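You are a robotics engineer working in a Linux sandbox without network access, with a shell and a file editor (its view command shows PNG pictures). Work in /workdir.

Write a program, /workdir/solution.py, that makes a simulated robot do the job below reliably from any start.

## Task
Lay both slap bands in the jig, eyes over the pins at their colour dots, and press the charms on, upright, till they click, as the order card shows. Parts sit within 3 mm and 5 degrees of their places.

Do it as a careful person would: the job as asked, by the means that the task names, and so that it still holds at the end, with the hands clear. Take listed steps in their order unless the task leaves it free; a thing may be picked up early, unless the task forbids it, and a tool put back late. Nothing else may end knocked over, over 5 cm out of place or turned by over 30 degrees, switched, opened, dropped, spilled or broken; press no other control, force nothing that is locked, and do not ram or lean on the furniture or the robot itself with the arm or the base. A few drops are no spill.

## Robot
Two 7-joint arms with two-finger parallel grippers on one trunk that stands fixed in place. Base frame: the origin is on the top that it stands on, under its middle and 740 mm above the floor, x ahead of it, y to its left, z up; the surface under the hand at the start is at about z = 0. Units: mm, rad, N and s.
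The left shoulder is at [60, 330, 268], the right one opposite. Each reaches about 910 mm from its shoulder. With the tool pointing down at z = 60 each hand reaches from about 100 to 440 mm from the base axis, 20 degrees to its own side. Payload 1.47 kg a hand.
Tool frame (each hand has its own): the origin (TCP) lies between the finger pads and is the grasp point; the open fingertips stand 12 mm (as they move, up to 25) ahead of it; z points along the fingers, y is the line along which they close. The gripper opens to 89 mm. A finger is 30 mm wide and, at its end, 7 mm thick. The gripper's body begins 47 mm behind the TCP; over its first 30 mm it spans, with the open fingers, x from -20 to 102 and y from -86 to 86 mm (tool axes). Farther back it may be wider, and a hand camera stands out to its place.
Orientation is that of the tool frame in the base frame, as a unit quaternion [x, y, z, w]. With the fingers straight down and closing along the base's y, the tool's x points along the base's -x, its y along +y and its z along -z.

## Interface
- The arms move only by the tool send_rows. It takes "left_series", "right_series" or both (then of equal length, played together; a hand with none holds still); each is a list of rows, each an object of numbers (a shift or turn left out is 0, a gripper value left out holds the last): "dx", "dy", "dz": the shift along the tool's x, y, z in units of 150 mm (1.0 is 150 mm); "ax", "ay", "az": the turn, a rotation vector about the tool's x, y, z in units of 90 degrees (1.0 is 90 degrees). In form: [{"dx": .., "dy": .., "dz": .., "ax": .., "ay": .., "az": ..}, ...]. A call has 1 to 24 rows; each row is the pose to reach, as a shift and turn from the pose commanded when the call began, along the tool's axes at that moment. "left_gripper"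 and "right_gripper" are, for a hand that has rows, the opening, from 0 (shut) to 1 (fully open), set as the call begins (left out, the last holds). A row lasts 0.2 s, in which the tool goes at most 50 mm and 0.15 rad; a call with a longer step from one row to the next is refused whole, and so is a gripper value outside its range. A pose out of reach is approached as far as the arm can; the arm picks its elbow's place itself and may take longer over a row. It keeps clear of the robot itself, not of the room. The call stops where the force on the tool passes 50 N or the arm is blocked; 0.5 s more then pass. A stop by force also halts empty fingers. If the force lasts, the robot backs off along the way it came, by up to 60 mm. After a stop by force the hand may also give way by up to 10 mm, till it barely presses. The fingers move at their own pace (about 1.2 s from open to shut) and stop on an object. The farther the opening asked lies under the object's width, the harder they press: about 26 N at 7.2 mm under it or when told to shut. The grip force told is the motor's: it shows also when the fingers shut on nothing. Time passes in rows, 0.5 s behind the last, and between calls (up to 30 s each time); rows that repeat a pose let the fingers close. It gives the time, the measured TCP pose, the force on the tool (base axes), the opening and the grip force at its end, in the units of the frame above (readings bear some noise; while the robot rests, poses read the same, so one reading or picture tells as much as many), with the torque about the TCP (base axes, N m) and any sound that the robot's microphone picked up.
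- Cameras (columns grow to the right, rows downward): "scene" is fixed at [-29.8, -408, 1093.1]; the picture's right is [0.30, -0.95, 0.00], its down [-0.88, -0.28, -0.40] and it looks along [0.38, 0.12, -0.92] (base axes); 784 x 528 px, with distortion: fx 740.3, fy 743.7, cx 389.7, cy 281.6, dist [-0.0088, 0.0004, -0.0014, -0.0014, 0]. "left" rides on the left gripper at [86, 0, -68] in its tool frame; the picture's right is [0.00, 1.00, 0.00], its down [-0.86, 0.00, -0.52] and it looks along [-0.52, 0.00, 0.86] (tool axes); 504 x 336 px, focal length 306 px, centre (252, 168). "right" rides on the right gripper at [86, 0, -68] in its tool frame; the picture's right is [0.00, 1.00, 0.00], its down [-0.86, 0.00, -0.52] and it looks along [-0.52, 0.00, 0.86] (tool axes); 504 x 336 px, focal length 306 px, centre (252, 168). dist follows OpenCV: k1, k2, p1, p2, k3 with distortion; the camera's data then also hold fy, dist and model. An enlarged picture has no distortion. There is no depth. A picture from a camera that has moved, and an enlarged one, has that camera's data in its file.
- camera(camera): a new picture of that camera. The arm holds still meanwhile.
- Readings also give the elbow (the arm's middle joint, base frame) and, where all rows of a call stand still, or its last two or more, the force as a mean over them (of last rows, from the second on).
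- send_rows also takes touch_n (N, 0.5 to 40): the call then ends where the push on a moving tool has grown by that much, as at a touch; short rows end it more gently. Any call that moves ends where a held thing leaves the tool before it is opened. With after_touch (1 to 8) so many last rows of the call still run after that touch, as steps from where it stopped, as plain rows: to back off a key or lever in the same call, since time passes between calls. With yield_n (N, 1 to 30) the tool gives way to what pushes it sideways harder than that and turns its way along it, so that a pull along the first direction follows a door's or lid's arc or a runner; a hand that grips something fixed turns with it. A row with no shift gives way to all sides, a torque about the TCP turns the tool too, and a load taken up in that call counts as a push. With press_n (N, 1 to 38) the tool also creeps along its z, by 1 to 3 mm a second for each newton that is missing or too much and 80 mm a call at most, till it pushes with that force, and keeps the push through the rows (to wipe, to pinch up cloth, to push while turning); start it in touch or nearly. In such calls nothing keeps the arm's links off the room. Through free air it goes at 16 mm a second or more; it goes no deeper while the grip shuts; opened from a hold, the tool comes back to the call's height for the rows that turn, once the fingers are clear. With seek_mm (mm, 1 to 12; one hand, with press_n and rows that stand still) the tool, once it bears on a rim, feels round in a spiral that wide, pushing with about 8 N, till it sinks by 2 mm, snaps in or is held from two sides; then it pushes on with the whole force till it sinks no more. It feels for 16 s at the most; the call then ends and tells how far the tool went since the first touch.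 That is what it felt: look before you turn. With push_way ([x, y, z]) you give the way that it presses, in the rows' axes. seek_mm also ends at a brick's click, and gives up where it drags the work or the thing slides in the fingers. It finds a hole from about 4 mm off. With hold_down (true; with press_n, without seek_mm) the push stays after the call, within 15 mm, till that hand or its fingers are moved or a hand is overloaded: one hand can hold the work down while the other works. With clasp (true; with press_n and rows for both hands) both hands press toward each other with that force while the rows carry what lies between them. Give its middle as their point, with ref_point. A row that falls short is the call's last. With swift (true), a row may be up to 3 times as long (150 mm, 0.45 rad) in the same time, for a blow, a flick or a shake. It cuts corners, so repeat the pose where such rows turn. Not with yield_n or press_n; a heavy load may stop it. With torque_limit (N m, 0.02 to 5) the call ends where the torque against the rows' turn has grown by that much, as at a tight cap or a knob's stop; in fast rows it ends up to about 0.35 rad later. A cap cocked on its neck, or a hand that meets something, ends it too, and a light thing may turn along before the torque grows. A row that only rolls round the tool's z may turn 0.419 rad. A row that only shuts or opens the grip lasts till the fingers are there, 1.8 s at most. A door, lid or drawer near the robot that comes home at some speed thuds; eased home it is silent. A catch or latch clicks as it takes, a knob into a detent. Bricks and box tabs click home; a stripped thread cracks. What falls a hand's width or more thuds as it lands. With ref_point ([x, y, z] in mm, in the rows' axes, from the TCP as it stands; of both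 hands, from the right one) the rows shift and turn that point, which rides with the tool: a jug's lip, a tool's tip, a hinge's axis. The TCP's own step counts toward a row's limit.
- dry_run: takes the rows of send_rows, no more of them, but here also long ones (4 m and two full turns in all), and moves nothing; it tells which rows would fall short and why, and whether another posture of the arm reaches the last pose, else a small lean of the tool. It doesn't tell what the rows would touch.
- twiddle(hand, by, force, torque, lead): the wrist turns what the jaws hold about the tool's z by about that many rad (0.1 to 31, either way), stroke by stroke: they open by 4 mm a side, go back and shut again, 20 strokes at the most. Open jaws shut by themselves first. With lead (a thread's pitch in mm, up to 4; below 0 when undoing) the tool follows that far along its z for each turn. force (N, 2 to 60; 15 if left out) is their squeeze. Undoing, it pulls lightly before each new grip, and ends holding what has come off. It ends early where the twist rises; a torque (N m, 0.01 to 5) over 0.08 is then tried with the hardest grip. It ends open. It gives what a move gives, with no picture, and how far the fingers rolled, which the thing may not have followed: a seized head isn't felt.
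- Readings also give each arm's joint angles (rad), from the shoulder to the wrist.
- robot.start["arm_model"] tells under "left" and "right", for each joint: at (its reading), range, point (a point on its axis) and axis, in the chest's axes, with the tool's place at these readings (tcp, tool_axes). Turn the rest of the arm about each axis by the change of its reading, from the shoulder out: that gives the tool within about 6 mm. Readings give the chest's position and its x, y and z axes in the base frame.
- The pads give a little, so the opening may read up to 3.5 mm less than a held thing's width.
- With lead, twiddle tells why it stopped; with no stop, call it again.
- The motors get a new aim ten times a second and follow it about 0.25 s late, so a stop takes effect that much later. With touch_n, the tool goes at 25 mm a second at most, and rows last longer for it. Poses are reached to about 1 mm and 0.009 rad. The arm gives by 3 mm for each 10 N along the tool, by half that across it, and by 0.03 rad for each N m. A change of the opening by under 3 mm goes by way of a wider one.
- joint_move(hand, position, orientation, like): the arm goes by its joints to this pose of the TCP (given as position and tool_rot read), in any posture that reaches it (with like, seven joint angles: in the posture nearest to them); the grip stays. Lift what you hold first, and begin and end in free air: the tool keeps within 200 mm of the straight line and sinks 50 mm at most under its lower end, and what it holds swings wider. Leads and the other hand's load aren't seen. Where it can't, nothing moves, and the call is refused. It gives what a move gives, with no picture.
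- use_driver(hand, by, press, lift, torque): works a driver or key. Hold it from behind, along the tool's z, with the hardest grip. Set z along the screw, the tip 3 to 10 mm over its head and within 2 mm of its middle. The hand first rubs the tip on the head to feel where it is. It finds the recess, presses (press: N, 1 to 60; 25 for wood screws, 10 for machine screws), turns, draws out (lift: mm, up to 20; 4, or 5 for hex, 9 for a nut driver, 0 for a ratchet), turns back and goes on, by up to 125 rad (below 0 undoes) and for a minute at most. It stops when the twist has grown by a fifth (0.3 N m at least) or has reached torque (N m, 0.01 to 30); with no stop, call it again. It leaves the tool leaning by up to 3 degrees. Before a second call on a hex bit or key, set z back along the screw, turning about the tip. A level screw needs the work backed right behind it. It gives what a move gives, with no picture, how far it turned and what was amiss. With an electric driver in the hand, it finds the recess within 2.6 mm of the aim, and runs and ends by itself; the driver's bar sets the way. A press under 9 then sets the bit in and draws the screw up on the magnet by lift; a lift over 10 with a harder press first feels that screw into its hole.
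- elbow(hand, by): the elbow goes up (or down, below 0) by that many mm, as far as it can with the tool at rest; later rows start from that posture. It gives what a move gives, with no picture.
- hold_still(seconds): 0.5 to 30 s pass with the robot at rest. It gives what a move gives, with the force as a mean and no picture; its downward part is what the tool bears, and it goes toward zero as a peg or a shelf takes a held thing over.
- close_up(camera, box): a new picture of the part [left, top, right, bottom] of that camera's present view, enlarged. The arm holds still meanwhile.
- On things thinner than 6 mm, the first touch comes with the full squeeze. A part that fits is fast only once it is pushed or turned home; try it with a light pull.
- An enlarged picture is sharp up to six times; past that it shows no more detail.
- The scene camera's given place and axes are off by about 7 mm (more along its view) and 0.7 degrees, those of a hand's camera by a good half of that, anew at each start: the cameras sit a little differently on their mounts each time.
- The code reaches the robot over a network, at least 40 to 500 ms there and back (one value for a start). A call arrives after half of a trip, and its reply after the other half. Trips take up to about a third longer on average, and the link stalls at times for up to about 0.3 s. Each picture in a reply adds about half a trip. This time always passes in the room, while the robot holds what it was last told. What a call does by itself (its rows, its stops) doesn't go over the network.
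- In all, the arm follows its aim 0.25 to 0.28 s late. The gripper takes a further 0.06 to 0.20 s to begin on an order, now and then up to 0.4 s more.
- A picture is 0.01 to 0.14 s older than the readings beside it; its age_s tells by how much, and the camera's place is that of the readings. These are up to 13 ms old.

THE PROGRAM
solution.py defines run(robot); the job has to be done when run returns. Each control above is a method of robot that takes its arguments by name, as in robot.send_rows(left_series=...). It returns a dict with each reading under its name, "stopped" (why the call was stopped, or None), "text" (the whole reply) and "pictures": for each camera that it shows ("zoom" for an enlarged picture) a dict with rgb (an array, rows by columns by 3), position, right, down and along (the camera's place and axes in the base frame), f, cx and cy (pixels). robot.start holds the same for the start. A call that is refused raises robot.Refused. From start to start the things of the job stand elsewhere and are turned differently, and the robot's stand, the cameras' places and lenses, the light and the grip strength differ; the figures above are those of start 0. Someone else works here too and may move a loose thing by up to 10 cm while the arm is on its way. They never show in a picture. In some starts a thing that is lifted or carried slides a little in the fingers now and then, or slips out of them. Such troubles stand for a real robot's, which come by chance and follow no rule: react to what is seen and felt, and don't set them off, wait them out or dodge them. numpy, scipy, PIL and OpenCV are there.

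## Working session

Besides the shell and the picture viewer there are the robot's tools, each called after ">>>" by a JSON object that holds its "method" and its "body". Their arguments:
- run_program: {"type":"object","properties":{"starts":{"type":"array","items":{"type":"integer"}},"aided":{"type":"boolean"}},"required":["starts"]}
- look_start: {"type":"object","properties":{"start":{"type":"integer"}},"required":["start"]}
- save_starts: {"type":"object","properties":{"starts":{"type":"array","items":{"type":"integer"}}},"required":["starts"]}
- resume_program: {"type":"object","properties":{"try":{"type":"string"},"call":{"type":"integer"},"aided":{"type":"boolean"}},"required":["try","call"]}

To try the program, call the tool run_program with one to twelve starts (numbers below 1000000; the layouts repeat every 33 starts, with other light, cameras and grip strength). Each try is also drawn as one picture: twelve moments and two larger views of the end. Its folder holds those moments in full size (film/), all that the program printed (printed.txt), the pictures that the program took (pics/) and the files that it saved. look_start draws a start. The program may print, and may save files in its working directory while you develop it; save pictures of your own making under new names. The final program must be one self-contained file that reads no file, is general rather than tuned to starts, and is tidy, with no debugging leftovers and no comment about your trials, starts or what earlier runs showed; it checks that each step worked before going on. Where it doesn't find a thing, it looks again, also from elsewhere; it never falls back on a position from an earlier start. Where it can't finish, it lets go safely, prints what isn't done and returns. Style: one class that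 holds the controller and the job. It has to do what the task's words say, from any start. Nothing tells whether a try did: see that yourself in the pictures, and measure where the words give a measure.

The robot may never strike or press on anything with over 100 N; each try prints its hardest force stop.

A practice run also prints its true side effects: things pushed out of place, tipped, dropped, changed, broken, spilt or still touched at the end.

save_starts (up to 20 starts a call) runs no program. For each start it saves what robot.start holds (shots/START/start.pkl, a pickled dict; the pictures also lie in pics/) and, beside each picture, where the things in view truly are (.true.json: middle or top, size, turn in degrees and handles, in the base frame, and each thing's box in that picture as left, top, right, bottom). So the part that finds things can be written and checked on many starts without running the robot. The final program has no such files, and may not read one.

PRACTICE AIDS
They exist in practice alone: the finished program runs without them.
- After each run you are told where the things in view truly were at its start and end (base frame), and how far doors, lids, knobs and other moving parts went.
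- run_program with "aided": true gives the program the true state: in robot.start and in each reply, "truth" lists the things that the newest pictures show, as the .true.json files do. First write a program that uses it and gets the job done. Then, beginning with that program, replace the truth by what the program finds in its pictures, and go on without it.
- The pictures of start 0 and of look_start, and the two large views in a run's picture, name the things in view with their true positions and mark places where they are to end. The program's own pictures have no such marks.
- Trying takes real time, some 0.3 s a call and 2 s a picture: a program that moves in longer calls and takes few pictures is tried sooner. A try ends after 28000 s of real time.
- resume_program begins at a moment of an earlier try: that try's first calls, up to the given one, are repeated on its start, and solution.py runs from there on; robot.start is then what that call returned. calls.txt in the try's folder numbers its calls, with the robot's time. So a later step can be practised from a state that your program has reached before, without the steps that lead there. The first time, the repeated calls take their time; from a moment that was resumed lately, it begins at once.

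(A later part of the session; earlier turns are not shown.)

```bash
cd /workdir; cat src/g_find.py
```

```text
    # ------------------------------------------------------------ finding

    def survey(self, for_charms=False):
        """Looks over the whole table with both cameras, each time from somewhat other places."""
        x, shift = ((385, 0), (430, 90), (330, 45), (470, 140))[self.surveys % 4]
        self.surveys += 1
        self.views = []
        for hand in sorted(SIDE, key=lambda hand: hand != self.hand):
            self.hand = hand
            if self.posture[hand] or self.drifted():
                self.take_posture(0, self.pose())
            self.rise(HIGH)
        if for_charms:
            self.charms, self.fallen, self.spots = [], [], np.empty((0, 3))
        for y in (660 + shift / 3, 400 + shift, 140 + shift, 140)[:4 if shift else 3]:
            goals = {hand: self.camera_at(hand, (x, side * y, 440), -side * np.pi / 2, rad(24))
                     for hand, side in SIDE.items()}
            for _ in range(2):
                paths = {hand: self.line(hand, self.aim[hand], goal, posture=0) for hand, goal in goals.items()}
                if self.play(paths, OPEN):
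                    break
            for hand in SIDE:
                self.views.append(self.look(hand=hand))
                if for_charms:
                    self.scan(self.views[-1])
        if self.table_colour:
            self.map_table()

    def map_table(self):
        """Maps the table's extent and how far each place on it is from anything that lies there."""
        bare = mosaic(self.views, [bare_table(view, self.table_colour[view.hand]) for view in self.views], 0.0) > 0.5
        labels, _ = ndimage.label(ndimage.binary_opening(bare, iterations=3))
        sizes = np.bincount(labels.ravel())
        sizes[0] = 0
        ours = np.isin(labels, [label for label in np.nonzero(sizes > 1000)[0]
                                if norm(MAP[labels == label] - self.jig[:2, 3], axis=1).min() < 250])
        if ours.any():
            hull = cv2.convexHull(cv2.findNonZero(ours.astype(np.uint8)))
            self.table = cv2.fillConvexPoly(np.zeros(ours.shape, np.uint8), hull, 1)
            self.room = ndimage.distance_transform_edt(ours) * MAP_STEP

    def note_jig(self, pose):
        self.jig, self.jig_known = level((*pose[:2, 3], JIG_TOP), heading(pose)), True

    def find_jig(self):
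        for lane in self.lanes:
            lane.done = False
        for _ in range(3):
            self.survey()
            found = locate_jig(self.views)
            if found and found.score > 0.45:
                guess = level((*found.pose[:2, 3], JIG_TOP), heading(found.pose))
                view = self.look_down_on(guess[:3, 3], 400)
                found = fit([view], JIG, guess, (9, 9, 5, .4, .4, 3), (10, 7, 4, 3, 2))
                if found.score > 0.45 and found.seen[1:3].all():
                    if not self.slots:
                        for lane, dot in zip(self.lanes, DOTS):
                            lane.colour = colour_at([view], carry(found.pose, ring(*dot, 2.0)))
                    self.note_jig(found.pose)
                    return
        raise RuntimeError('the jig was not found')

    def calibrate(self, hand):
        """Finds how this hand's camera truly sits, from views of the jig all round."""
        self.use(hand)
        views, ahead = [], self.bearing(hand, self.jig)
        rounds = ((-125, 0), (-60, 22), (0, 0), (60, -10), (125, 20)), ((95, 0), (30, 15), (-30, -10), (-95, 15))
        for stations in rounds:
            for roll, pitch in stations:
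                goal = self.aimed(hand, self.jig[:3, 3], 310, ahead + rad(roll), rad(pitch))
                if self.within(hand, goal, OPEN) and self.go(goal, OPEN, posture=0):
                    views.append(self.look())
            if len(views) >= 4:
                break
        found = fit(views, JIG, self.jig, (10, 10, .3, .05, .05, 3), (10, 8, 6, 4, 3, 2, 1.5, 1), calibrate=True)
        if len(views) < 2 or found.score < 0.5:
            self.jig_known = False
            raise RuntimeError('the jig was not where it had been seen')
        self.seat[hand] = found.seat
        self.note_jig(found.pose)
        self.table_colour[hand] = colour_at(views, carry(self.jig, ring(0, 0, -JIG_TOP, 1) * (190, 130, 1)))
        self.calibrated.add(hand)
        for view in self.views:
            view.eye = view.told @ self.seat[view.hand]

    def read_card(self):
        """Finds the card and takes from it the sign for each stud."""
        middles = card_guesses(self.views, [lane.colour for lane in self.lanes])
        stations = (0, 350), (70, 380), (-70, 380), (0, 420), (140, 330), (-140, 330)
        for middle, (aside, back) in [*product(middles[:1], stations), *product(middles[1:], stations[:2])]:
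            place = np.r_[middle + (-back, aside), 380]
            for hand in sorted(SIDE, key=lambda h: abs(norm(place[:2] - self.base[h]) - 350)):
                goal = self.camera_at(hand, place, np.pi - np.arctan2(aside, back), -rad(31))
                self.use(hand)
                if place[0] > 0 and abs(self.roll(hand, goal)) < rad(172) and self.go(goal, OPEN, posture=0):
                    if self.read_discs():
                        return
                    break
        self.jig_known = False
        raise RuntimeError('the order card could not be read')

    def read_discs(self):
        view = self.look()
        found = locate_card(view, [lane.colour for lane in self.lanes])
        if found is None:
            return False
        card, rows = found
        foot = carry(card, CARD_FACE[::2]).mean(0)
        self.card = frame(ground(view, project(view, foot)[0], 0.0) - foot) @ card
        designs, slots = [], []
        for lane, row in zip(self.lanes, rows):
            for x, place in zip(STUDS_X, row):
                disc = card @ frame(place)
                design = read_design(self.look(disc[:3, 3], 5.0), disc)
                if design is None:
                    return False
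                known = [d for d in designs if mismatch(d, design) < 0.15 and same_colours(d.contrast, design.contrast)]
                designs += [] if known else [design]
                slots.append(Thing(lane=lane, x=x, design=(known or [design])[0],
                                   charm=None, clicked=False, done=False, failures=0))
        self.designs, self.slots = designs, slots
        return True

    def find_band(self, lane):
        """Looks for a lane's band: where something was lost, where the last survey showed it, then anew."""
        for attempt in range(3):
            if attempt:
                self.survey()
            for view in self.views:
                hide(view, carry(self.card, CARD_FACE), 8)
            guesses, self.leads = self.leads + band_guesses(self.views, lane.colour)[:2], []
            for guess in guesses:
                for distance in (320, 360):
                    view = self.look_down_on(np.r_[guess[:2, 3], JIG_TOP], distance, heading(guess) + np.pi / 2, np.pi)
                    hide(view, carry(self.card, CARD_FACE), 8)
                    band = locate_band(view, lane.colour)
                    if band is not None:
                        return band
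                    guess = next(iter(band_guesses([view], lane.colour)), None)
                    if guess is None:
                        break
        raise RuntimeError('a band was not found')

    def fit_band(self, views, lane, guess, spread, reaches=(5, 3, 2, 1, 0.7), model=BAND):
        """Fits a lane's band, leaving out the charms that are on it."""
        views = [Thing(**{**vars(view), 'clear': view.clear.copy()}) for view in views]
        for view, slot in product(views, self.slots):
            if slot.charm and slot.lane is lane:
                hide(view, carry(guess @ frame((slot.x, 0, CHARM_THICK)), CHARM_BODY), 1.0)
        return fit(views, Thing(**vars(model), colour=lane.colour), guess, spread, reaches)

    def follow_jig(self, view):
        """Updates the jig's pose, for it slides under small pushes."""
        for reaches in ((3, 2, 1, 0.7), (12, 8, 5, 3, 2, 1, 0.7)):
            found = fit([view], JIG, self.jig, (reaches[0], reaches[0], .3, .1, .1, reaches[0] / 3), reaches)
            if found.score > 0.55 or (found.agree[1:] > 0.55).sum() >= 3:
                self.note_jig(found.pose)
                return
        if (found.seen[1:] > 5).sum() >= 3:
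            self.jig_known = False
            raise RuntimeError('the jig is no longer where it was seen')

    def over_jig(self, place, margin=0.0):
        return bool((np.abs(carry(inv(self.jig), place)[:2]) < np.add((140, 75), margin)).all())

    def laid_band(self, view, lane, height_spread=0.2):
        """Fits a band that is thought to lie flat in its lane."""
        spread = (2, 2, height_spread, .1, .1, 1)
        return self.fit_band([view], lane, self.lane_pose(lane), spread, (4, 2.5, 1.5, 1, 0.7), LAID_BAND)

    def search(self, place):
        """Looks for charms round a place where one was lost."""
        self.scan(self.look_down_on(np.r_[place[:2], CHARM_THICK], 340), place)

    def scan(self, view, near=None):
        """Enlarges each spot of this view that may be a charm and notes the charms of the order."""
        at_foot = foot_spots(view, self.card)
        hide(view, carry(self.card, CARD_FACE), 8)
        places, strengths = spots(view, CHARM_WIDTH, CHARM_THICK)
        places, strengths = np.vstack([places, at_foot]), np.r_[strengths, np.full(len(at_foot), 0.06)]
        wanted = (on_map(self.table, places) > 0.5) & (strengths > (0.05 if self.surveys < 3 else 0.035))
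        for base in self.base.values():
            wanted &= norm(places[:, :2] - base, axis=1) > 80
        if near is not None:
            wanted &= norm(places[:, :2] - near[:2], axis=1) < 170
        self.spots = np.vstack([self.spots, places[wanted & (strengths > 0.075)]])
        taken = [self.slot_pose(slot)[:3, 3] for slot in self.slots if slot.charm]

        def known(place):
            pixel, distance = project(view, place)
            others = taken + [carry(charm.pose, CHARM_MIDDLE) for charm in self.charms + self.fallen]
            return any(norm(pixel - project(view, other)[0]) < 16 * view.f / distance for other in others)

        for index in np.nonzero(wanted)[0]:
            if not wanted[index] or known(places[index]):
                continue
            distance = project(view, places[index])[1]
            zoom = self.look(places[index], min(6.0, distance / 60), view.hand)
            shown = wanted & [visible(zoom, project(zoom, ring(*place, 16))[0]).all() for place in places]
            wanted &= ~shown
            for charm in recognise(zoom, self.designs, distance):
                charm.pose = at_height(zoom, charm.pose, size_up(zoom, charm).pose[2, 3].clip(10, 33))
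                noted = taken + [other.pose[:3, 3] for other in self.charms]
                if all(norm(charm.pose[:2, 3] - place[:2]) > 12 for place in noted):
                    charm.clutter = self.clutter(zoom, charm.pose)
                    self.charms.append(charm)
            for place in places[shown]:
                height = CHARM_THICK + JIG_TOP * self.over_jig(place)
                pose = None if known(place) else find_fallen([zoom], ground(zoom, project(zoom, place)[0], height))
                if pose is not None:
                    middle = carry(pose, CHARM_MIDDLE)
                    shift = ground(zoom, project(zoom, middle)[0], height) - middle
                    self.fallen.append(Thing(pose=frame(shift) @ pose))
        self.fallen += [Thing(pose=frame(place - CHARM_MIDDLE)) for place in at_foot if not known(place)]

    def clutter(self, view, pose):
        """Points round a charm where the view shows something else than the bare table."""
        points = lattice(*[np.arange(-36, 37, 2.0)] * 2, [0]) + (*pose[:2, 3], BOARD_TOP / 2)
        others = Thing(**{**vars(view), 'clear': view.clear.copy()})
        hide(others, carry(pose, CHARM_BODY), 2.5)
        pixels, _ = project(view, points)
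        bare = bare_table(view, self.table_colour[view.hand])
        covered = ndimage.binary_opening(~bare & (others.clear > 0.5), iterations=2)
        return points[sample(covered.astype(np.float32), pixels) > 0.5] + (0, 0, BOARD_TOP / 2)

    def measure_charm(self, design, point):
        """The charm of this design near a point under the hand, or None."""
        view = self.look(point, 3.0)
        taken = [project(view, self.slot_pose(slot)[:3, 3])[0] for slot in self.slots if slot.charm]
        pixel, distance = project(view, point)
        found = [charm for charm in recognise(view, self.designs, distance) if charm.design is design
                 and all(norm(charm.pixel - other) > 8 * view.f / distance for other in taken)]
        if not found:
            return None
        charm = size_up(view, min(found, key=lambda c: norm(c.pixel - pixel)))
        charm.pose = at_height(view, charm.pose, charm.pose[2, 3] - min(0.0, carry(charm.pose, CHARM_BODY)[:, 2].min()))
        if tilt(charm.pose) < LEANING and charm.pose[2, 3] < CHARM_LEVELS[1]:
            board = (norm(self.clutter(view, charm.pose)[:, :2] - charm.pose[:2, 3], axis=1) < 20).sum()
            height = charm.pose[2, 3] + np.interp(board, (0, 80), (-2.5, 2.5))
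            charm.pose = at_height(view, charm.pose, np.clip(height, *CHARM_LEVELS[:2]))
        charm.pose = laid_flat(view, charm.pose, CHARM_LEVELS)
        charm.clutter = self.clutter(view, charm.pose)
        return charm

    def lane_pose(self, lane):
        return self.jig @ frame((0, lane.y, BAND_THICK))

    def slot_pose(self, slot):
        return self.lane_pose(slot.lane) @ frame((slot.x, 0, CHARM_THICK))
```

```bash
cd /workdir; sed -n '700,$p' runs/035_start256/log.txt | grep -v "pic survey/scan\|refit\|next_charm/survey\|survey/rise" | cut -c1-200 | head -120; cat /tmp/show.py
```

```text
   measure_on_stud slot10 d2 askew0.51 off[ 0.9 -0.3] clickedTrue cpu0.2
   plan_charm d2 right p0 cost0.0 slot2 325.5 -502.1 34.8 y108.52 t0.0 > 264.4 -180.7 51.4 y-13.39 t0.0 cpu0.0
#541 t695.7 travel/take_posture R12 [299.9, -496.8, 219.8] F[-0.7, 0.5, -0.7] w32.3  
#542 t698.0 JOINT hover/travel/take_posture right like[-0.6, -0.3, -0.0, 2.4, 0.0, 0.9, -2.5] got[-0.5, -0.6, -0.1, 2.6, -0.1, 1.2, -2.4] 
#544 t699.9 hover/travel R4 [324.0, -502.1, 102.5] F[-0.4, -0.3, 0.0] w32.3 {'gripper': 0.36} 
#545 pic bring_charm/measure_charm right [174, 102, 342, 214]
   charm 2 325.8 -500.5 18.1 y-72.04 t0.0 s0.977 k1.011 [ 0.27 -0.08]
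   plan_charm d2 right p0 cost0.0 slot2 326.1 -501.0 35.4 y107.96 t0.0 > 264.4 -180.7 51.4 y-13.39 t0.0 cpu0.0
#546 t701.8 bring_charm/take R3 [327.1, -502.0, 47.0] F[-0.6, 1.0, 0.5] w32.3 {'gripper': 0.36} 
#547 t703.8 bring_charm/take R6 [326.9, -499.9, 36.4] F[0.2, 0.0, 0.0] w32.3 {'touch_n': 5.0} 
#548 t704.9 bring_charm/take R2 [327.1, -499.8, 35.1] F[0.0, 0.8, -0.7] w32.3 {'touch_n': 5.0} 
#549 t707.0 take/grip R1 [327.1, -499.8, 35.2] F[0.1, -0.8, -0.7] w19.8 {'gripper': 0.13} 
#551 t711.8 seat_charm/travel R19 [265.0, -182.6, 99.4] F[0.6, 1.3, -0.2] w19.8  
#552 pic seat_charm/measure_held right [193, 201, 319, 285]
#553 pic seat_charm/find_stud right [0, 0, 504, 336]
   fit find_stud BAND 244.1 -176.1 23.1 y166.69 t0.0 d[0.8 0.2 0.1] s0.94 [1.0, 1.0, 0.8, 0.0, 1.0, 0.0, 0.0, 0.0, 0.0]
#554 t714.2 bring_charm/seat_charm R4 [263.8, -180.6, 59.9] F[-0.8, 0.2, 0.4] w19.8  
#555 t715.3 seat_charm/settle R2 [263.1, -180.2, 59.1] F[1.4, -0.2, 0.0] w19.8  
#556 t716.5 seat_charm/settle R2 [264.2, -180.4, 58.7] F[-0.6, 0.8, 0.0] w19.8  
#557 t718.4 bring_charm/seat_charm R8 [264.3, -180.0, 54.6] F[0.0, -1.5, -0.7] w19.8 {'touch_n': 4.0} ["stopped in row 6 (right hand): the force on the tool changed by as much as was asked; the comman
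#558 t720.6 bring_charm/seat_charm R2 [264.0, -180.9, 51.2] F[0.1, -0.2, 0.5] w19.8 {'press_n': 6.0, 'seek_mm': 3.0} ['the right tool went since the first touch: [-0.8, -0.5, -0.7]', 'heard: snap', 's
#559 t721.9 let_go/grip R1 [264.0, -180.8, 51.1] F[0.9, 0.3, -0.4] w31.9 {'gripper': 0.36} 
#560 t723.5 seat_charm/let_go R4 [264.7, -180.8, 72.3] F[-0.9, 0.5, 0.6] w31.9  
#562 t724.9 hover/travel R2 [265.4, -179.7, 100.7] F[-0.3, 0.5, 0.2] w31.9 {'gripper': 0.36} 
#563 pic fasten/find_stud right [0, 0, 504, 336]
   fit find_stud BAND 244.4 -175.9 23.1 y166.76 t0.0 d[ 0.2 -0.2  0.1] s0.75 [1.0, 1.0, 0.7, 0.0, 0.0, 0.0, 0.4, 0.0, 0.0]
#564 pic fasten/measure_on_stud right [195, 135, 321, 219]
   measure_on_stud slot2 d2 askew-0.48 off[ 0.3 -0. ] clickedTrue cpu0.2
   plan_charm d2 right p0 cost0.8 slot4 509.1 -500.0 28.4 y-21.09 t0.0 > 209.5 -167.6 51.4 y-13.39 t0.0 cpu0.0
#566 t728.9 hover/travel R10 [509.9, -499.2, 97.0] F[0.4, 0.7, 0.2] w31.9 {'gripper': 0.36} 
#567 pic bring_charm/measure_charm right [173, 101, 341, 213]
   charm 2 509.7 -500.6 10.3 y158.58 t0.0 s0.973 k1.021 [ 0.36 -0.07]
   plan_charm d2 right p0 cost0.8 slot4 509.6 -500.5 28.4 y-21.42 t0.0 > 209.5 -167.6 51.4 y-13.39 t0.0 cpu0.0
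#568 t730.8 bring_charm/take R3 [508.5, -500.4, 42.0] F[0.2, 0.0, 0.5] w31.9 {'gripper': 0.36} 
#569 t732.7 bring_charm/take R6 [509.5, -500.4, 28.8] F[0.0, 1.2, -0.2] w31.9 {'touch_n': 5.0} 
#570 t734.1 take/grip R1 [509.5, -500.5, 29.0] F[-0.7, 0.6, 0.4] w11.7 {'gripper': 0.13} 
#571 t735.7 take/grip R1 [509.5, -500.5, 28.9] F[-0.2, 0.0, 0.2] w31.8 {'gripper': 0.36} 
Setback: the thing is not in the fingers
#572 t737.0 recover/rise R3 [509.8, -499.1, 99.2] F[0.7, 0.3, 0.0] w31.8  
#574 t739.0 search/look_down_on R5 [499.3, -495.3, 258.9] F[-0.4, -0.4, -0.1] w89.0 {'gripper': 1.0} 
#575 pic search/look_down_on right [0, 0, 504, 336]
#576 pic search/scan right [227, 209, 311, 265]
#577 pic search/scan right [137, 127, 223, 185]
   charm 2 521.7 -405.7 9.1 y156.21 t0.0 s0.976 k1.018 [ 0.35 -0.08]
#578 pic search/scan right [306, 147, 391, 204]
   plan_charm d2 right p0 cost0.8 slot4 521.7 -405.8 28.4 y-24.33 t0.0 > 209.5 -167.6 51.4 y-13.39 t0.0 cpu0.0
#580 t743.5 hover/travel R6 [522.7, -405.6, 103.6] F[0.1, -0.5, 0.9] w32.0 {'gripper': 0.36} 
#581 pic bring_charm/measure_charm right [172, 98, 340, 210]
   charm 2 522.2 -406.2 9.4 y156.40 t0.0 s0.975 k1.023 [ 0.48 -0.09]
   plan_charm d2 right p0 cost0.8 slot4 522.5 -406.4 28.4 y-23.60 t0.0 > 209.5 -167.6 51.4 y-13.39 t0.0 cpu0.0
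#582 t745.6 bring_charm/take R4 [521.3, -407.1, 40.5] F[-0.3, 0.4, -0.7] w32.0 {'gripper': 0.36} 
#583 t747.5 bring_charm/take R6 [521.7, -405.7, 26.1] F[-0.4, 0.6, 0.1] w32.0 {'touch_n': 5.0} 
#584 t748.7 bring_charm/take R2 [523.1, -406.7, 27.6] F[-0.7, -0.5, 1.0] w32.0 {'touch_n': 5.0} 
#585 t750.8 take/grip R1 [522.9, -406.6, 27.4] F[0.4, -0.3, 0.2] w20.0 {'gripper': 0.13} 
#587 t754.5 seat_charm/travel R13 [209.4, -168.1, 100.0] F[1.2, 0.4, 0.2] w19.6  
#588 pic seat_charm/measure_held right [193, 202, 319, 286]
#589 pic seat_charm/find_stud right [0, 0, 504, 336]
   fit find_stud BAND 244.0 -175.6 23.0 y166.78 t0.0 d[ 0.6 -0.2 -0. ] s1.00 [1.0, 0.0, 0.0, 0.0, 0.0, 0.0, 1.0, 0.0, 0.0]
#590 t757.2 bring_charm/seat_charm R4 [209.8, -168.5, 58.5] F[-0.3, 0.5, -0.5] w19.6  
#591 t759.8 bring_charm/seat_charm R9 [210.4, -167.7, 50.1] F[-0.3, -0.3, 1.0] w19.6 {'touch_n': 4.0} ['heard: snap']
#592 t761.1 let_go/grip R1 [210.4, -167.8, 48.9] F[1.0, -0.2, -0.5] w32.0 {'gripper': 0.36} 
#593 t762.7 seat_charm/let_go R4 [208.6, -167.2, 69.3] F[0.0, 0.6, -0.3] w32.0  
#595 t764.7 hover/travel R5 [209.3, -168.0, 98.8] F[0.3, -0.1, -0.8] w32.0 {'gripper': 0.36} 
#596 pic fasten/find_stud right [0, 0, 504, 336]
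   fit find_stud BAND 244.1 -175.2 23.0 y166.83 t0.0 d[ 0.2 -0.6  0. ] s1.00 [1.0, 0.0, 0.0, 0.0, 0.0, 0.0, 0.0, 0.0, 0.0]
#597 pic fasten/measure_on_stud right [191, 136, 317, 220]
   measure_on_stud slot4 d2 askew-0.30 off[-0.6 -0.2] clickedTrue cpu0.1
   plan_charm d5 right p0 cost0.0 slot8 224.9 -609.3 28.4 y-91.87 t0.0 > 307.5 -116.7 51.4 y166.61 t0.0 cpu0.0
#599 t769.0 hover/travel R12 [225.8, -609.6, 98.8] F[-0.9, -0.5, 1.0] w32.0 {'gripper': 0.36} 
#600 pic bring_charm/measure_charm right [172, 101, 340, 213]
   charm 5 225.8 -608.3 9.8 y-91.94 t0.0 s0.982 k1.045 [ 0.04 -0.  ]
   plan_charm d5 right p0 cost0.0 slot8 225.8 -608.4 28.4 y-91.94 t0.0 > 307.5 -116.7 51.4 y166.61 t0.0 cpu0.0
#601 t770.9 bring_charm/take R3 [225.8, -607.8, 43.9] F[0.6, 1.1, -0.2] w32.0 {'gripper': 0.36} 
#602 t773.0 bring_charm/take R7 [226.4, -608.4, 28.9] F[-0.5, -0.7, -0.1] w32.0 {'touch_n': 5.0} 
#603 t775.1 take/grip R1 [226.4, -608.4, 28.8] F[0.7, 0.2, 0.5] w19.9 {'gripper': 0.13} 
#605 t780.1 seat_charm/travel R20 [357.6, -360.6, 90.5] F[0.2, -0.6, 0.1] w19.9  
#606 t784.2 seat_charm/travel R16 [309.7, -116.5, 99.2] F[0.0, 0.5, -0.6] w19.9  
#607 pic seat_charm/measure_held right [193, 199, 319, 283]
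#608 pic seat_charm/find_stud right [0, 0, 504, 336]
   fit find_stud BAND 261.4 -106.1 23.0 y166.70 t0.0 d[-0.7  0.4 -0. ] s1.00 [1.0, 0.0, 0.0, 1.0, 0.0, 0.0, 0.0, 0.0, 0.0]
#609 t786.5 bring_charm/seat_charm R4 [306.5, -116.8, 59.6] F[0.7, -1.2, 0.0] w19.9  
#610 t787.7 seat_charm/settle R2 [308.5, -116.8, 60.0] F[-0.8, -0.6, 0.3] w19.9  
#611 t790.3 bring_charm/seat_charm R9 [308.4, -116.9, 51.9] F[-0.2, 0.0, -0.1] w19.9 {'touch_n': 4.0} ['heard: snap']
#612 t791.8 let_go/grip R1 [308.4, -116.9, 51.9] F[0.1, -0.5, 0.6] w32.1 {'gripper': 0.36} 
#613 t793.4 seat_charm/let_go R4 [307.1, -117.1, 71.3] F[-0.7, -0.9, -0.2] w32.1  
#615 t794.8 hover/travel R2 [306.5, -117.2, 97.5] F[0.0, -0.6, 0.1] w32.1 {'gripper': 0.36} 
#616 pic fasten/find_stud right [0, 0, 504, 336]
   fit find_stud BAND 261.7 -106.2 23.0 y166.67 t0.0 d[-0.7  0.3  0. ] s0.92 [1.0, 0.8, 0.0, 0.0, 0.0, 0.0, 0.0, 0.0, 0.0]
#617 pic fasten/measure_on_stud right [193, 139, 319, 223]
   measure_on_stud slot8 d5 askew0.68 off[0.4 0.1] clickedTrue cpu0.1
   plan_charm d0 right p0 cost0.0 slot0 500.3 -569.2 28.4 y22.28 t0.0 > 318.7 -193.6 51.4 y166.61 t0.0 cpu0.0
#619 t800.5 hover/travel R19 [500.7, -570.1, 102.8] F[0.5, -0.2, -0.4] w32.1 {'gripper': 0.36} 
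#620 pic bring_charm/measure_charm right [170, 96, 338, 208]
   charm 0 500.6 -569.8 9.9 y21.82 t0.0 s0.982 k1.044 [ 0.05 -0.01]
   plan_charm d0 right p0 cost0.0 slot0 500.7 -569.8 28.4 y21.82 t0.0 > 318.7 -193.6 51.4 y166.61 t0.0 cpu0.0
#621 t802.6 bring_charm/take R4 [499.4, -570.0, 39.6] F[-0.2, -0.1, -0.3] w32.1 {'gripper': 0.36} 
#622 t803.8 take/settle R2 [500.8, -568.9, 43.6] F[0.9, -0.4, 0.6] w32.1  
#623 t805.7 bring_charm/take R6 [500.7, -569.7, 30.9] F[0.6, 0.6, -0.1] w32.1 {'touch_n': 5.0} 
#624 t806.9 bring_charm/take R2 [501.5, -568.9, 29.9] F[0.2, 0.7, -0.5] w32.1 {'touch_n': 5.0} 
#625 t808.0 bring_charm/take R2 [501.7, -569.1, 29.0] F[-0.3, 0.2, 0.9] w32.1 {'touch_n': 5.0} 
#626 t809.9 take/grip R1 [501.7, -569.0, 29.0] F[-0.3, 0.0, -0.6] w19.9 {'gripper': 0.13} 
#628 t814.9 seat_charm/travel R20 [328.0, -214.7, 98.7] F[-0.6, -0.3, 0.4] w19.8  
#629 t816.1 seat_charm/travel R2 [318.6, -194.8, 98.8] F[-0.7, 0.1, -0.6] w19.8  
#630 pic seat_charm/measure_held right [193, 201, 319, 285]
#631 pic seat_charm/find_stud right [0, 0, 504, 336]
   fit find_stud BAND 245.0 -176.6 23.0 y166.90 t0.0 d[-0.4  0.5 -0. ] s1.00 [1.0, 0.0, 1.0, 0.0, 0.0, 0.0, 0.0, 0.0, 0.0]
#632 t818.4 bring_charm/seat_charm R4 [318.8, -191.8, 58.6] F[0.0, 0.3, -0.8] w19.8  
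#633 t819.6 seat_charm/settle R2 [316.9, -191.8, 58.8] F[-0.1, -0.3, -0.1] w19.8  
#634 t821.7 bring_charm/seat_charm R8 [317.3, -191.6, 55.5] F[-0.5, -0.2, -0.1] w19.8 {'touch_n': 4.0} ["stopped in row 6 (right hand): the force on the tool changed by as much as was asked; the comma
#635 t824.5 bring_charm/seat_charm R2 [317.5, -192.3, 51.8] F[0.9, -0.4, 0.5] w19.8 {'press_n': 6.0, 'seek_mm': 3.0} ['the right tool went since the first touch: [-0.2, -0.8, -3.3]', 'heard: snap', 's
#636 t826.0 let_go/grip R1 [317.6, -192.3, 51.8] F[-0.3, 0.2, -0.1] w32.0 {'gripper': 0.36} 
#637 t827.6 seat_charm/let_go R4 [317.6, -193.0, 71.5] F[-0.8, 0.9, 0.0] w32.0  
#639 t829.6 hover/travel R5 [319.7, -194.2, 99.3] F[0.1, -0.3, -0.4] w32.0 {'gripper': 0.36} 
#640 pic fasten/find_stud right [0, 0, 504, 336]
   fit find_stud BAND 244.4 -176.1 23.0 y166.75 t0.0 d[0.4 0.1 0. ] s0.92 [1.0, 0.8, 0.0, 0.0, 0.0, 0.0, 0.0, 0.0, 0.0]
#641 pic fasten/measure_on_stud right [192, 132, 318, 216]
   measure_on_stud slot0 d0 askew-0.12 off[ 0.4 -0.1] clickedTrue cpu0.1
#643 t834.1 right_charm/look_down_on R13 [343.4, -64.2, 115.2] F[0.1, 0.0, -0.4] w88.3 {'gripper': 1.0} 
#644 pic right_charm/look_down_on right [0, 0, 504, 336]
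#645 pic next_charm/right_charm right [173, 75, 341, 187]
import sys; sys.path.insert(0,'/workdir/dev')
from lib import *
def show(items,cols=3,out='/workdir/v/a.png'):
    ims=[]
    for run,ns in items:
        R=rec(run,set(ns))
        for n in ns:
            im=bgr(R,n); im=cv2.resize(im,(504,336),interpolation=cv2.INTER_AREA); cv2.putText(im,f'{run[-2:]} #{n}',(4,16),0,0.55,(0,0,255),2); ims.append(im)
    while len(ims)%cols: ims.append(np.zeros_like(ims[0]))
    cv2.imwrite(out,np.vstack([np.hstack(ims[i:i+cols]) for i in range(0,len(ims),cols)]))
if __name__=='__main__':
    show([(a.split(':')[0],[int(x) for x in a.split(':')[1].split(',')]) for a in sys.argv[1:]])
```

```bash
cd /workdir; cat src/e_charm.py
```

```text
# ---------------------------------------------------------------- charms

ROSETTE_RADII = np.arange(0.1, 3.0, 0.14)
ROSETTE_TURNS = np.arange(0, 360, 3)


def rosette(mask):
    """A shape in polar form with its slant and size taken out, and the middle and stretch that do so."""
    pixels = np.argwhere(mask > 0.5)[:, ::-1]
    middle = pixels.mean(0)
    values, axes = np.linalg.eigh(np.cov(pixels.T) + np.eye(2) / 12)
    stretch = axes * np.sqrt(values) @ axes.T
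    polar = ROSETTE_RADII[:, None, None] * ring(0, 0, 0, 1, ROSETTE_TURNS)[:, :2]
    return sample(mask, middle + polar @ stretch), middle, stretch


def likeness(view, pose, design):
    """How well the picture shows this design on a charm at this pose, from 0 to 1."""
    inside = FACE_RADIUS < 8.0
    pixels, depth = project(view, carry(pose, FACE))
    inside &= visible(view, pixels)
    if inside.sum() < 8000:
        return 0.0
    soft = cv2.GaussianBlur(design.mask, (0, 0), 1.0 + 0.8 * depth.mean() / view.f / FACE_STEP)
    shading = np.c_[np.ones(inside.sum()), FACE[inside][:, :2]]
    both = np.c_[soft[inside], sample(view.rgb, pixels)[inside]]
    both -= shading @ np.linalg.lstsq(shading, both, rcond=None)[0]
    sign, seen = both[:, 0], both[:, 1:]
    contrast = sign @ seen / (sign @ sign)
    if not same_colours(contrast, design.contrast):
        return 0.0
    return float(np.corrcoef(sign, seen @ contrast)[0, 1])


def sign_guesses(view, designs, size):
    """Rough poses of all shapes in the view that look like one of the designs; size is pixels per mm."""
    lab = cv2.cvtColor(cv2.GaussianBlur(view.rgb, (0, 0), max(0.6, 0.13 * size)) / 255, cv2.COLOR_RGB2Lab)
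    channels = (lab[..., 0] * 2.55, lab[..., 1] * 2 + 110, lab[..., 2] * 2 + 100)
    finder = cv2.MSER_create(3, int(12 * size ** 2), int(140 * size ** 2), 0.5, 0.02)
    regions = [region for channel in channels
               for region in finder.detectRegions(np.clip(channel, 0, 255).astype(np.uint8))[0]]
    spectra = np.conj(np.fft.rfft([d.rosette * ROSETTE_RADII[:, None] for d in designs]))
    areas = np.array([d.rosette.sum(1) @ ROSETTE_RADII for d in designs])
    corners = lattice((-5, 5), (-5, 5), [0])
    guesses = []
    for region in regions:
        low = region.min(0) - 1
        if np.ptp(region, axis=0).max() > 22 * size:
            continue
        mask = np.zeros(np.ptp(region, axis=0)[::-1] + 3, np.float32)
        mask[tuple((region - low).T[::-1])] = 1
        polar, middle, stretch = rosette(mask[::-1].copy())
        common = np.fft.irfft((spectra * np.fft.rfft(polar)).sum(1))
        shares = common / (areas[:, None] + polar.sum(1) @ ROSETTE_RADII - common)
        for index in np.nonzero(shares.max(1) > max(0.62, shares.max() - 0.08))[0]:
            design = designs[index]
            spokes = ((corners - FACE[0, 0])[:, :2] / FACE_STEP - design.middle) @ inv(design.stretch)
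            near = np.nonzero(shares[index] > shares[index].max() - 0.05)[0]
            turns = Rotation.from_euler('z', ROSETTE_TURNS[near, None], degrees=True).as_matrix()[:, :2, :2]
            pixels = (middle + spokes @ turns.transpose(0, 2, 1) @ stretch) * (1, -1) + low + (0, len(mask) - 1)
            flat = ground(view, pixels, CHARM_THICK)[..., :2]
            sides = np.linalg.svd(np.stack([flat[:, 2] - flat[:, 0], flat[:, 1] - flat[:, 0]], 1), compute_uv=False)
            skew = 1 - sides[:, 1] / sides[:, 0]
            choice = np.argmin(skew) if skew.min() < 0.06 else np.argmax(shares[index, near])
            guesses.append(Thing(share=shares[index].max(), design=design, pixels=pixels[choice]))
    guesses.sort(key=lambda guess: -guess.share)
    kept = []
    for guess in guesses:
        twins = [k for k in kept if k.design is guess.design and norm((k.pixels - guess.pixels).mean(0)) < 5 * size]
        if len(twins) < 2 and all(norm(k.pixels - guess.pixels, axis=1).max() > 0.8 * size for k in twins):
            kept.append(guess)
    return [(k.design, pose) for k in kept for pose, _ in planar_poses(view, corners, k.pixels) if tilt(pose) < FALLEN]


def upright(view, pose, design):
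    """The turn that a fitted pose still lacks. A ring shows its top only in that its hole is not quite round."""
    if not design.round:
        return np.eye(4)
    hole = min(norm(part.points, axis=1).mean() for part in design.parts)
    polar = (hole + np.linspace(-1.1, 1.1, 45))[:, None, None] * ring(0, 0, 0, 1, ROSETTE_TURNS)
    seen = sample(view.rgb, project(view, carry(pose, polar))[0]) @ design.contrast
    paint, ink = seen[:7].mean(0), seen[-7:].mean(0)
    printed = sample(design.mask, (polar - FACE[0, 0])[..., :2] / FACE_STEP)
    orders, seen = np.array([2, 4]), (seen - paint) / np.maximum(ink - paint, 1)
    seen, printed = np.fft.fft(seen.sum(0))[orders], np.fft.fft(printed.sum(0))[orders].real
    rough = -np.angle(seen[0] * printed[0]) / 2
    rests = -np.angle(seen * printed * np.exp(1j * orders * rough)) / orders
    return level((0, 0, 0), rough + np.average(rests, weights=(orders * printed) ** 2 + 1e-9))


def fit_charm(view, design, guess, spread):
    pose = fit([view], design, guess, spread, (1.0, 0.7, 0.5, 0.4)).pose
    return Thing(design=design, pose=pose, score=likeness(view, pose, design))


def recognise(view, designs, distance):
    """The charms of these designs in the view, which lie at about this distance, the surest first."""
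    found = []
    for design, guess in sign_guesses(view, designs, view.f / distance):
        if abs(guess[2, 3] - 15) < 0.3 * distance and likeness(view, guess, design) > 0.6:
            found.append(fit_charm(view, design, guess, (30, 30, 30, 15, 15, 15)))
    charms = []
    for charm in sorted(found, key=lambda c: 0.02 * tilt(c.pose) - c.score):
        charm.pixel = project(view, charm.pose[:3, 3])[0]
        sure = charm.score > (0.85 if tilt(charm.pose) < 2 * LEANING else 0.93)
        if sure and all(norm(charm.pixel - c.pixel) > 9 * view.f / distance for c in charms):
            charms.append(charm)
    return charms


def find_rim(view, sign):
    """Fits the charm's body round a sign at this pose, which may lie nearer or farther than it seems."""
    eye = view.eye[:3, 3]
    rims = [trace(view, sign, part) for part in RIM.parts]
    points, ways = (np.vstack([rim[k][::3] for rim in rims]) for k in (0, 1))
    weights = np.concatenate([np.full(len(rim[0][::3]), part.weight) for rim, part in zip(rims, RIM.parts)])
    ratios = np.arange(0.93, 1.13, 0.008)
    shifts = lattice(*[np.arange(-0.8, 0.9, 0.2)] * 2, [0]) @ sign[:3, :3].T
    middles = (eye + ratios[:, None, None] * (sign[:3, 3] - eye) + shifts).reshape(-1, 3)
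    colours = cv2.GaussianBlur(view.tint * SHADED, (0, 0), 1.0)
    pixels, onward = (project(view, middles[:, None] + (points + step * ways) @ sign[:3, :3].T)[0]
                      for step in (0, 0.15))
    across = (onward - pixels)[..., ::-1] * (-1, 1)
    steps = np.minimum(norm(sample(colours, pixels + across) - sample(colours, pixels - across), axis=2), 0.08)
    pose = sign.copy()
    pose[:3, 3] = middles[np.argmax(steps * visible(view, pixels + across) * visible(view, pixels - across) @ weights)]
    rim = fit([view], RIM, pose, (1, 1, 2, .001, .001, .001), (0.4, 0.35))
    return Thing(pose=rim.pose, sign=sign, agree=rim.agree)


def size_up(view, charm):
    """Measures a recognised charm. Its rim tells its distance and middle and, where the sign does not, its lean."""
    design, sign, eye = charm.design, charm.pose, view.eye[:3, 3]
    if tilt(sign) < LEANING:
        sign = fit_charm(view, design, level(sign[:3, 3], heading(sign)), (9, 9, 9, .2, .2, 60)).pose
    rim = find_rim(view, sign @ upright(view, sign, design))
    if rim.agree[0] < 0.75:
        turns = np.vstack([ring(0, 0, 0, rad(lean), np.arange(0, 360, 400 / lean)) for lean in (10, 20, 30)])
        signs = [fit_charm(view, design, rim.sign @ frame(turn=turn), (9, 9, 30, 1, 1, 9)) for turn in turns]
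        rims = [find_rim(view, other.pose) for other in signs if other.score > charm.score - 0.015]
        better = [other for other in rims if other.agree[0] > rim.agree[0] + 0.2]
        rim = max([rim] + better, key=lambda result: result.agree @ (2, 1))
    ratio = (rim.pose[:3, 3] - eye) @ rim.sign[:3, 2] / ((rim.sign[:3, 3] - eye) @ rim.sign[:3, 2])
    printed = np.diag([ratio, ratio, ratio, 1.0])
    printed[:3, 3] = carry(inv(rim.pose), eye + ratio * (rim.sign[:3, 3] - eye))
    parts = [outline(carry(printed, part.points), convex=False) for part in design.parts]
    return Thing(design=design, pose=rim.pose, printed=printed, score=charm.score,
                 model=Thing(body=carry(printed, design.body), parts=parts + RIM.parts, contrast=design.contrast))


def refit(view, charm, guess, spread, reaches=(2.5, 1.5, 1, 0.6, 0.4)):
    """Fits a measured charm anew near a pose, and tells how surely its sign is seen there."""
    found = fit([view], charm.model, guess, spread, reaches)
    found.likeness = likeness(view, found.pose @ charm.printed, charm.design)
    found.sure = max(found.likeness, found.agree[:-len(RIM.parts)].mean()) > 0.75
    return found


def markings(views, face):
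    """Above 0 where the views show a sign on this face of a charm, below 0 where they show the hole underneath."""
    marks = []
    for view in views:
        way = carry(inv(face), view.eye[:3, 3])
        pixels = project(view, carry(face, FACE))[0]
        annulus = (FACE_RADIUS > 4.5) & (FACE_RADIUS < 7.5) & visible(view, pixels)
        if way[2] > 0.3 * norm(way) and annulus.sum() > 4000:
            colours = cv2.GaussianBlur(np.log(sample(view.rgb, pixels) + 10), (0, 0), 2.0)
            colours -= np.median(colours[annulus], 0)
            marks.append(2 * np.percentile(norm(colours[annulus], axis=1), 90) + np.median(colours[FACE_RADIUS < 2]))
    return np.mean(marks) if marks else 0.0


def find_fallen(views, place):
    """The pose of a charm at about this place that stands on its edge or lies on its face, or None.

    One view tells little of its height; several also show its hole, and may disagree a little.
    """
    def merit(result):
        sunk = max(0.0, -8 - carry(result.pose, CHARM_BODY)[:, 2].min())
        return result.score - 0.05 * len(views) * abs(np.sin(2 * tilt(result.pose))) - several * sunk / 15

    several = len(views) > 1
    model = BLANK if several else Thing(body=BLANK.body, parts=BLANK.parts[:1])
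    leans, fits = [(0, 0), *product([35], range(0, 360, 60)), *product([90], range(0, 180, 20))], []
    for spread, reaches, needed in ((6, (5, 3, 2, 1, 0.6), 0.5), (2, (1.5, 1, 0.6), 0.8)):
        for lean, yaw in leans:
            drop = 4 * (several and spread > 2 and not lean)
            guess = level(place - (0, 0, drop), rad(yaw)) @ frame(turn=(0, rad(lean), 0)) @ frame(-CHARM_MIDDLE)
            fits.append(fit(views, model, guess, [spread] * 3 + [12, 12, .001], reaches, several))
        body = max(fits, key=merit)
        if body.agree[0] < needed:
            return None
        place = carry(body.pose, CHARM_MIDDLE)
    pose = fit(views, model, body.pose, (3, 3, 3, 2, 2, .001), (1.5, 1)).pose
    upper, lower = sorted((pose, pose @ frame(2 * CHARM_MIDDLE, (np.pi, 0, 0))), key=tilt)
    if tilt(upper) < FALLEN:
        return lower if markings(views, upper) < 0 else None
    return max(upper, lower, key=lambda face: markings(views, face))
```

```bash
cd /workdir; sed -n '840,$p' runs/035_start256/log.txt | grep -v "pic survey/scan\|refit\|next_charm/survey\|survey/rise" | cut -c1-170 | head -90; python3 /tmp/show.py 035_start256:340,341,644,645,647,648 2>&1 | tail -2
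```

```text
   fit find_stud BAND 244.4 -176.1 23.0 y166.75 t0.0 d[0.4 0.1 0. ] s0.92 [1.0, 0.8, 0.0, 0.0, 0.0, 0.0, 0.0, 0.0, 0.0]
#641 pic fasten/measure_on_stud right [192, 132, 318, 216]
   measure_on_stud slot0 d0 askew-0.12 off[ 0.4 -0.1] clickedTrue cpu0.1
#643 t834.1 right_charm/look_down_on R13 [343.4, -64.2, 115.2] F[0.1, 0.0, -0.4] w88.3 {'gripper': 1.0} 
#644 pic right_charm/look_down_on right [0, 0, 504, 336]
#645 pic next_charm/right_charm right [173, 75, 341, 187]
#647 t839.8 right_charm/look_down_on R20 [343.1, -82.3, 115.3] F[-0.3, 0.3, 0.6] w88.3 {'gripper': 1.0} 
#648 t841.2 right_charm/look_down_on R3 [342.3, -84.2, 115.5] F[-0.5, 0.3, -0.5] w88.3 {'gripper': 1.0} 
#649 pic right_charm/look_down_on right [0, 0, 504, 336]
#650 pic next_charm/right_charm right [171, 74, 339, 186]
Setback: what seemed a fallen charm is none
   charm 5 307.7 -116.6 33.3 y167.13 t0.0 s0.984 k1.041 [0.01 0.06]
   charm 4 335.0 -123.1 33.0 y-121.20 t0.0 s0.976 k1.027 [ 0.01 -0.06]
   charm 8 197.3 -90.1 29.8 y166.56 t0.0 s0.980 k1.050 [0.17 0.04]
   charm 0 318.3 -193.3 35.4 y166.69 t0.0 s0.984 k1.026 [0.02 0.01]
   charm 1 290.1 -186.9 27.4 y167.56 t0.0 s0.967 k1.001 [-0.27 -0.02]
   charm 5 307.9 -116.5 33.8 y167.24 t0.0 s0.984 k1.040 [-0.02  0.07]
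   charm 4 335.3 -123.0 33.5 y166.79 t0.0 s0.973 k1.052 [0.04 0.02]
   FALLEN 1 [343.6 -73.4   3.7] tilt171 facing90 marks 0.00 -0.058
   charm 8 197.5 -90.4 29.9 y166.38 t0.0 s0.979 k1.050 [0.17 0.05]
   charm 0 318.6 -193.1 34.6 y166.76 t0.0 s0.984 k1.026 [ 0.03 -0.04]
   charm 1 291.1 -187.1 29.9 y167.02 t10.0 s0.965 k0.994 [0.05 0.17]
   survey [] cpu19.4
#757 t920.6 use/park R20 [119.2, -689.9, 303.0] F[-0.2, 1.0, 0.8] w88.3  
#758 t921.8 use/park R2 [107.4, -718.6, 302.1] F[1.1, -0.6, 0.0] w88.3  
#760 t926.8 right_charm/look_down_on L20 [343.9, -3.7, 168.2] F[-0.3, 0.1, 0.3] w88.8 {'gripper': 1.0} 
#761 t929.0 right_charm/look_down_on L7 [346.5, -63.5, 116.7] F[0.7, -0.5, 0.5] w88.8 {'gripper': 1.0} 
#762 pic right_charm/look_down_on left [0, 0, 504, 336]
#763 pic next_charm/right_charm left [159, 77, 327, 189]
#765 t934.9 right_charm/look_down_on L20 [342.2, -82.4, 116.0] F[0.1, 1.0, 0.2] w88.8 {'gripper': 1.0} 
#766 t936.2 right_charm/look_down_on L3 [342.4, -83.0, 115.4] F[0.2, 0.5, 0.1] w88.8 {'gripper': 1.0} 
#767 pic right_charm/look_down_on left [0, 0, 504, 336]
#768 pic next_charm/right_charm left [163, 76, 331, 188]
Setback: what seemed a fallen charm is none
#770 t941.6 survey/take_posture L15 [297.7, 495.1, 222.2] F[0.3, 0.2, 0.0] w88.8  
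   FALLEN 1 [ 373.9 -444.5   -9.3] tilt70 facing-40 marks 1.54 0.000
   charm 4 334.1 -123.0 32.5 y-49.14 t0.0 s0.977 k1.019 [ 0.02 -0.06]
   charm 0 317.3 -193.3 32.3 y166.74 t0.0 s0.985 k1.035 [-0.01  0.  ]
   charm 5 308.4 -117.5 35.3 y167.30 t0.0 s0.981 k1.035 [-0.08  0.03]
   charm 4 334.3 -123.8 31.2 y94.65 t0.0 s0.972 k1.059 [0.03 0.05]
   charm 8 199.4 -91.7 34.5 y-12.62 t0.0 s0.980 k1.036 [ 0.1  -0.15]
   charm 7 227.6 -98.4 36.5 y165.43 t0.0 s0.979 k1.036 [-0.04 -0.  ]
   FALLEN 1 [337.6 -71.5 -10.6] tilt160 facing144 marks 0.00 -0.851
   charm 0 317.6 -194.2 31.8 y166.74 t0.0 s0.985 k1.034 [-0.   -0.03]
   charm 1 289.7 -187.9 30.3 y167.49 t0.0 s0.971 k0.995 [-0.01  0.05]
   survey [] cpu19.1
#876 t1018.6 use/park L20 [133.2, 696.2, 300.9] F[1.1, 0.0, 0.5] w88.8  
#877 t1019.7 use/park L2 [113.5, 722.2, 298.0] F[0.0, 0.4, 0.0] w88.8  
#879 t1023.2 right_charm/look_down_on R12 [336.5, -69.3, 118.1] F[0.2, 0.1, -0.7] w88.3 {'gripper': 1.0} 
#880 pic right_charm/look_down_on right [0, 0, 504, 336]
#881 pic next_charm/right_charm right [172, 71, 340, 183]
#883 t1028.9 right_charm/look_down_on R20 [350.6, -77.2, 114.5] F[-0.8, -0.1, -0.2] w88.3 {'gripper': 1.0} 
#884 t1030.3 right_charm/look_down_on R3 [351.4, -78.5, 114.6] F[0.4, 1.7, -0.5] w88.3 {'gripper': 1.0} 
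#885 pic right_charm/look_down_on right [0, 0, 504, 336]
#886 pic next_charm/right_charm right [174, 74, 342, 186]
   FALLEN 2 [343.5 -74.7   5. ] tilt177 facing-139 marks 0.00 -1.059
#888 t1037.3 hover/travel R15 [347.1, -66.8, 98.4] F[0.4, 0.5, 0.3] w32.0 {'gripper': 0.36} 
#889 t1038.8 right_charm/take R3 [345.6, -64.6, 42.5] F[0.4, -0.9, 0.1] w32.0 {'gripper': 0.36} 
#890 t1040.0 take/settle R2 [345.9, -66.5, 42.5] F[0.3, 0.2, -0.1] w32.0  
#891 t1041.3 right_charm/take R6 [346.5, -66.0, 41.3] F[-0.3, 0.0, -0.4] w32.0 {'touch_n': 5.0} ["stopped in row 3 (right hand): the force on the tool changed by as much 
#892 t1042.2 take/grip R1 [346.3, -67.0, 41.6] F[-0.6, 0.2, -0.5] w32.6 {'gripper': 0.36} 
Setback: the fingers came down on something
#893 t1043.6 recover/rise R3 [345.4, -67.4, 100.9] F[-0.1, -0.4, -0.3] w32.0  
#895 t1045.8 search/look_down_on R6 [337.4, -86.2, 258.9] F[0.0, -0.2, 0.8] w88.8 {'gripper': 1.0} 
#896 pic search/look_down_on right [0, 0, 504, 336]
#897 pic search/scan right [245, 138, 330, 195]
   charm 4 335.0 -124.2 31.7 y166.86 t0.0 s0.973 k1.035 [0.08 0.01]
#898 pic search/scan right [210, 100, 299, 160]
#899 pic search/scan right [209, 0, 307, 66]
#900 pic search/scan right [121, 34, 215, 96]
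#901 pic search/scan right [271, 93, 360, 153]
#903 t1053.7 right_charm/look_down_on R17 [384.9, -453.5, 113.8] F[-0.4, -0.2, 0.8] w88.8 {'gripper': 1.0} 
#904 pic right_charm/look_down_on right [0, 0, 504, 336]
#905 pic next_charm/right_charm right [171, 74, 339, 186]
#907 t1059.4 right_charm/look_down_on R20 [371.1, -444.5, 114.5] F[0.2, 1.0, -0.2] w88.8 {'gripper': 1.0} 
#908 t1060.8 right_charm/look_down_on R3 [370.1, -443.1, 115.0] F[-1.1, -0.2, 0.2] w88.8 {'gripper': 1.0} 
#909 pic right_charm/look_down_on right [0, 0, 504, 336]
#910 pic next_charm/right_charm right [171, 75, 339, 187]
Setback: what seemed a fallen charm is none
#912 t1063.8 survey/take_posture R5 [296.4, -494.6, 221.1] F[-0.4, 0.4, -1.1] w88.8  
   charm 5 307.8 -116.8 32.8 y167.43 t0.0 s0.987 k1.041 [-0.04  0.04]
   charm 4 335.3 -123.4 33.9 y166.75 t0.0 s0.971 k1.028 [ 0.06 -0.02]
   charm 8 199.3 -91.2 34.7 y-13.38 t0.0 s0.976 k1.037 [ 0.08 -0.16]
   FALLEN 1 [341.3 -70.6 -14.2] tilt173 facing126 marks 0.00 -0.351
   charm 0 318.4 -193.6 32.5 y166.64 t0.0 s0.983 k1.034 [ 0.02 -0.02]
   charm 1 290.4 -187.4 29.4 y167.54 t0.0 s0.968 k0.994 [-0.03  0.06]
   survey [] cpu13.5
#1000 t1127.5 use/park L20 [125.4, 691.7, 301.6] F[-0.6, 0.1, 0.5] w88.8  
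#1001 t1128.6 use/park L2 [109.5, 717.8, 299.5] F[-0.1, -0.3, -0.1] w88.8  
#1003 t1132.4 right_charm/look_down_on R10 [339.4, -66.8, 118.2] F[-0.4, 0.3, -0.5] w88.8 {'gripper': 1.0} 
                                               ~~~~~~~^^^^^^^^^^^^
KeyError: 'pictures'
```

```bash
cd /workdir; python3 /tmp/show.py 035_start256:340,341,644,645,649,650,880,881,886 2>&1 | tail -2
```

```text
(no output)
```

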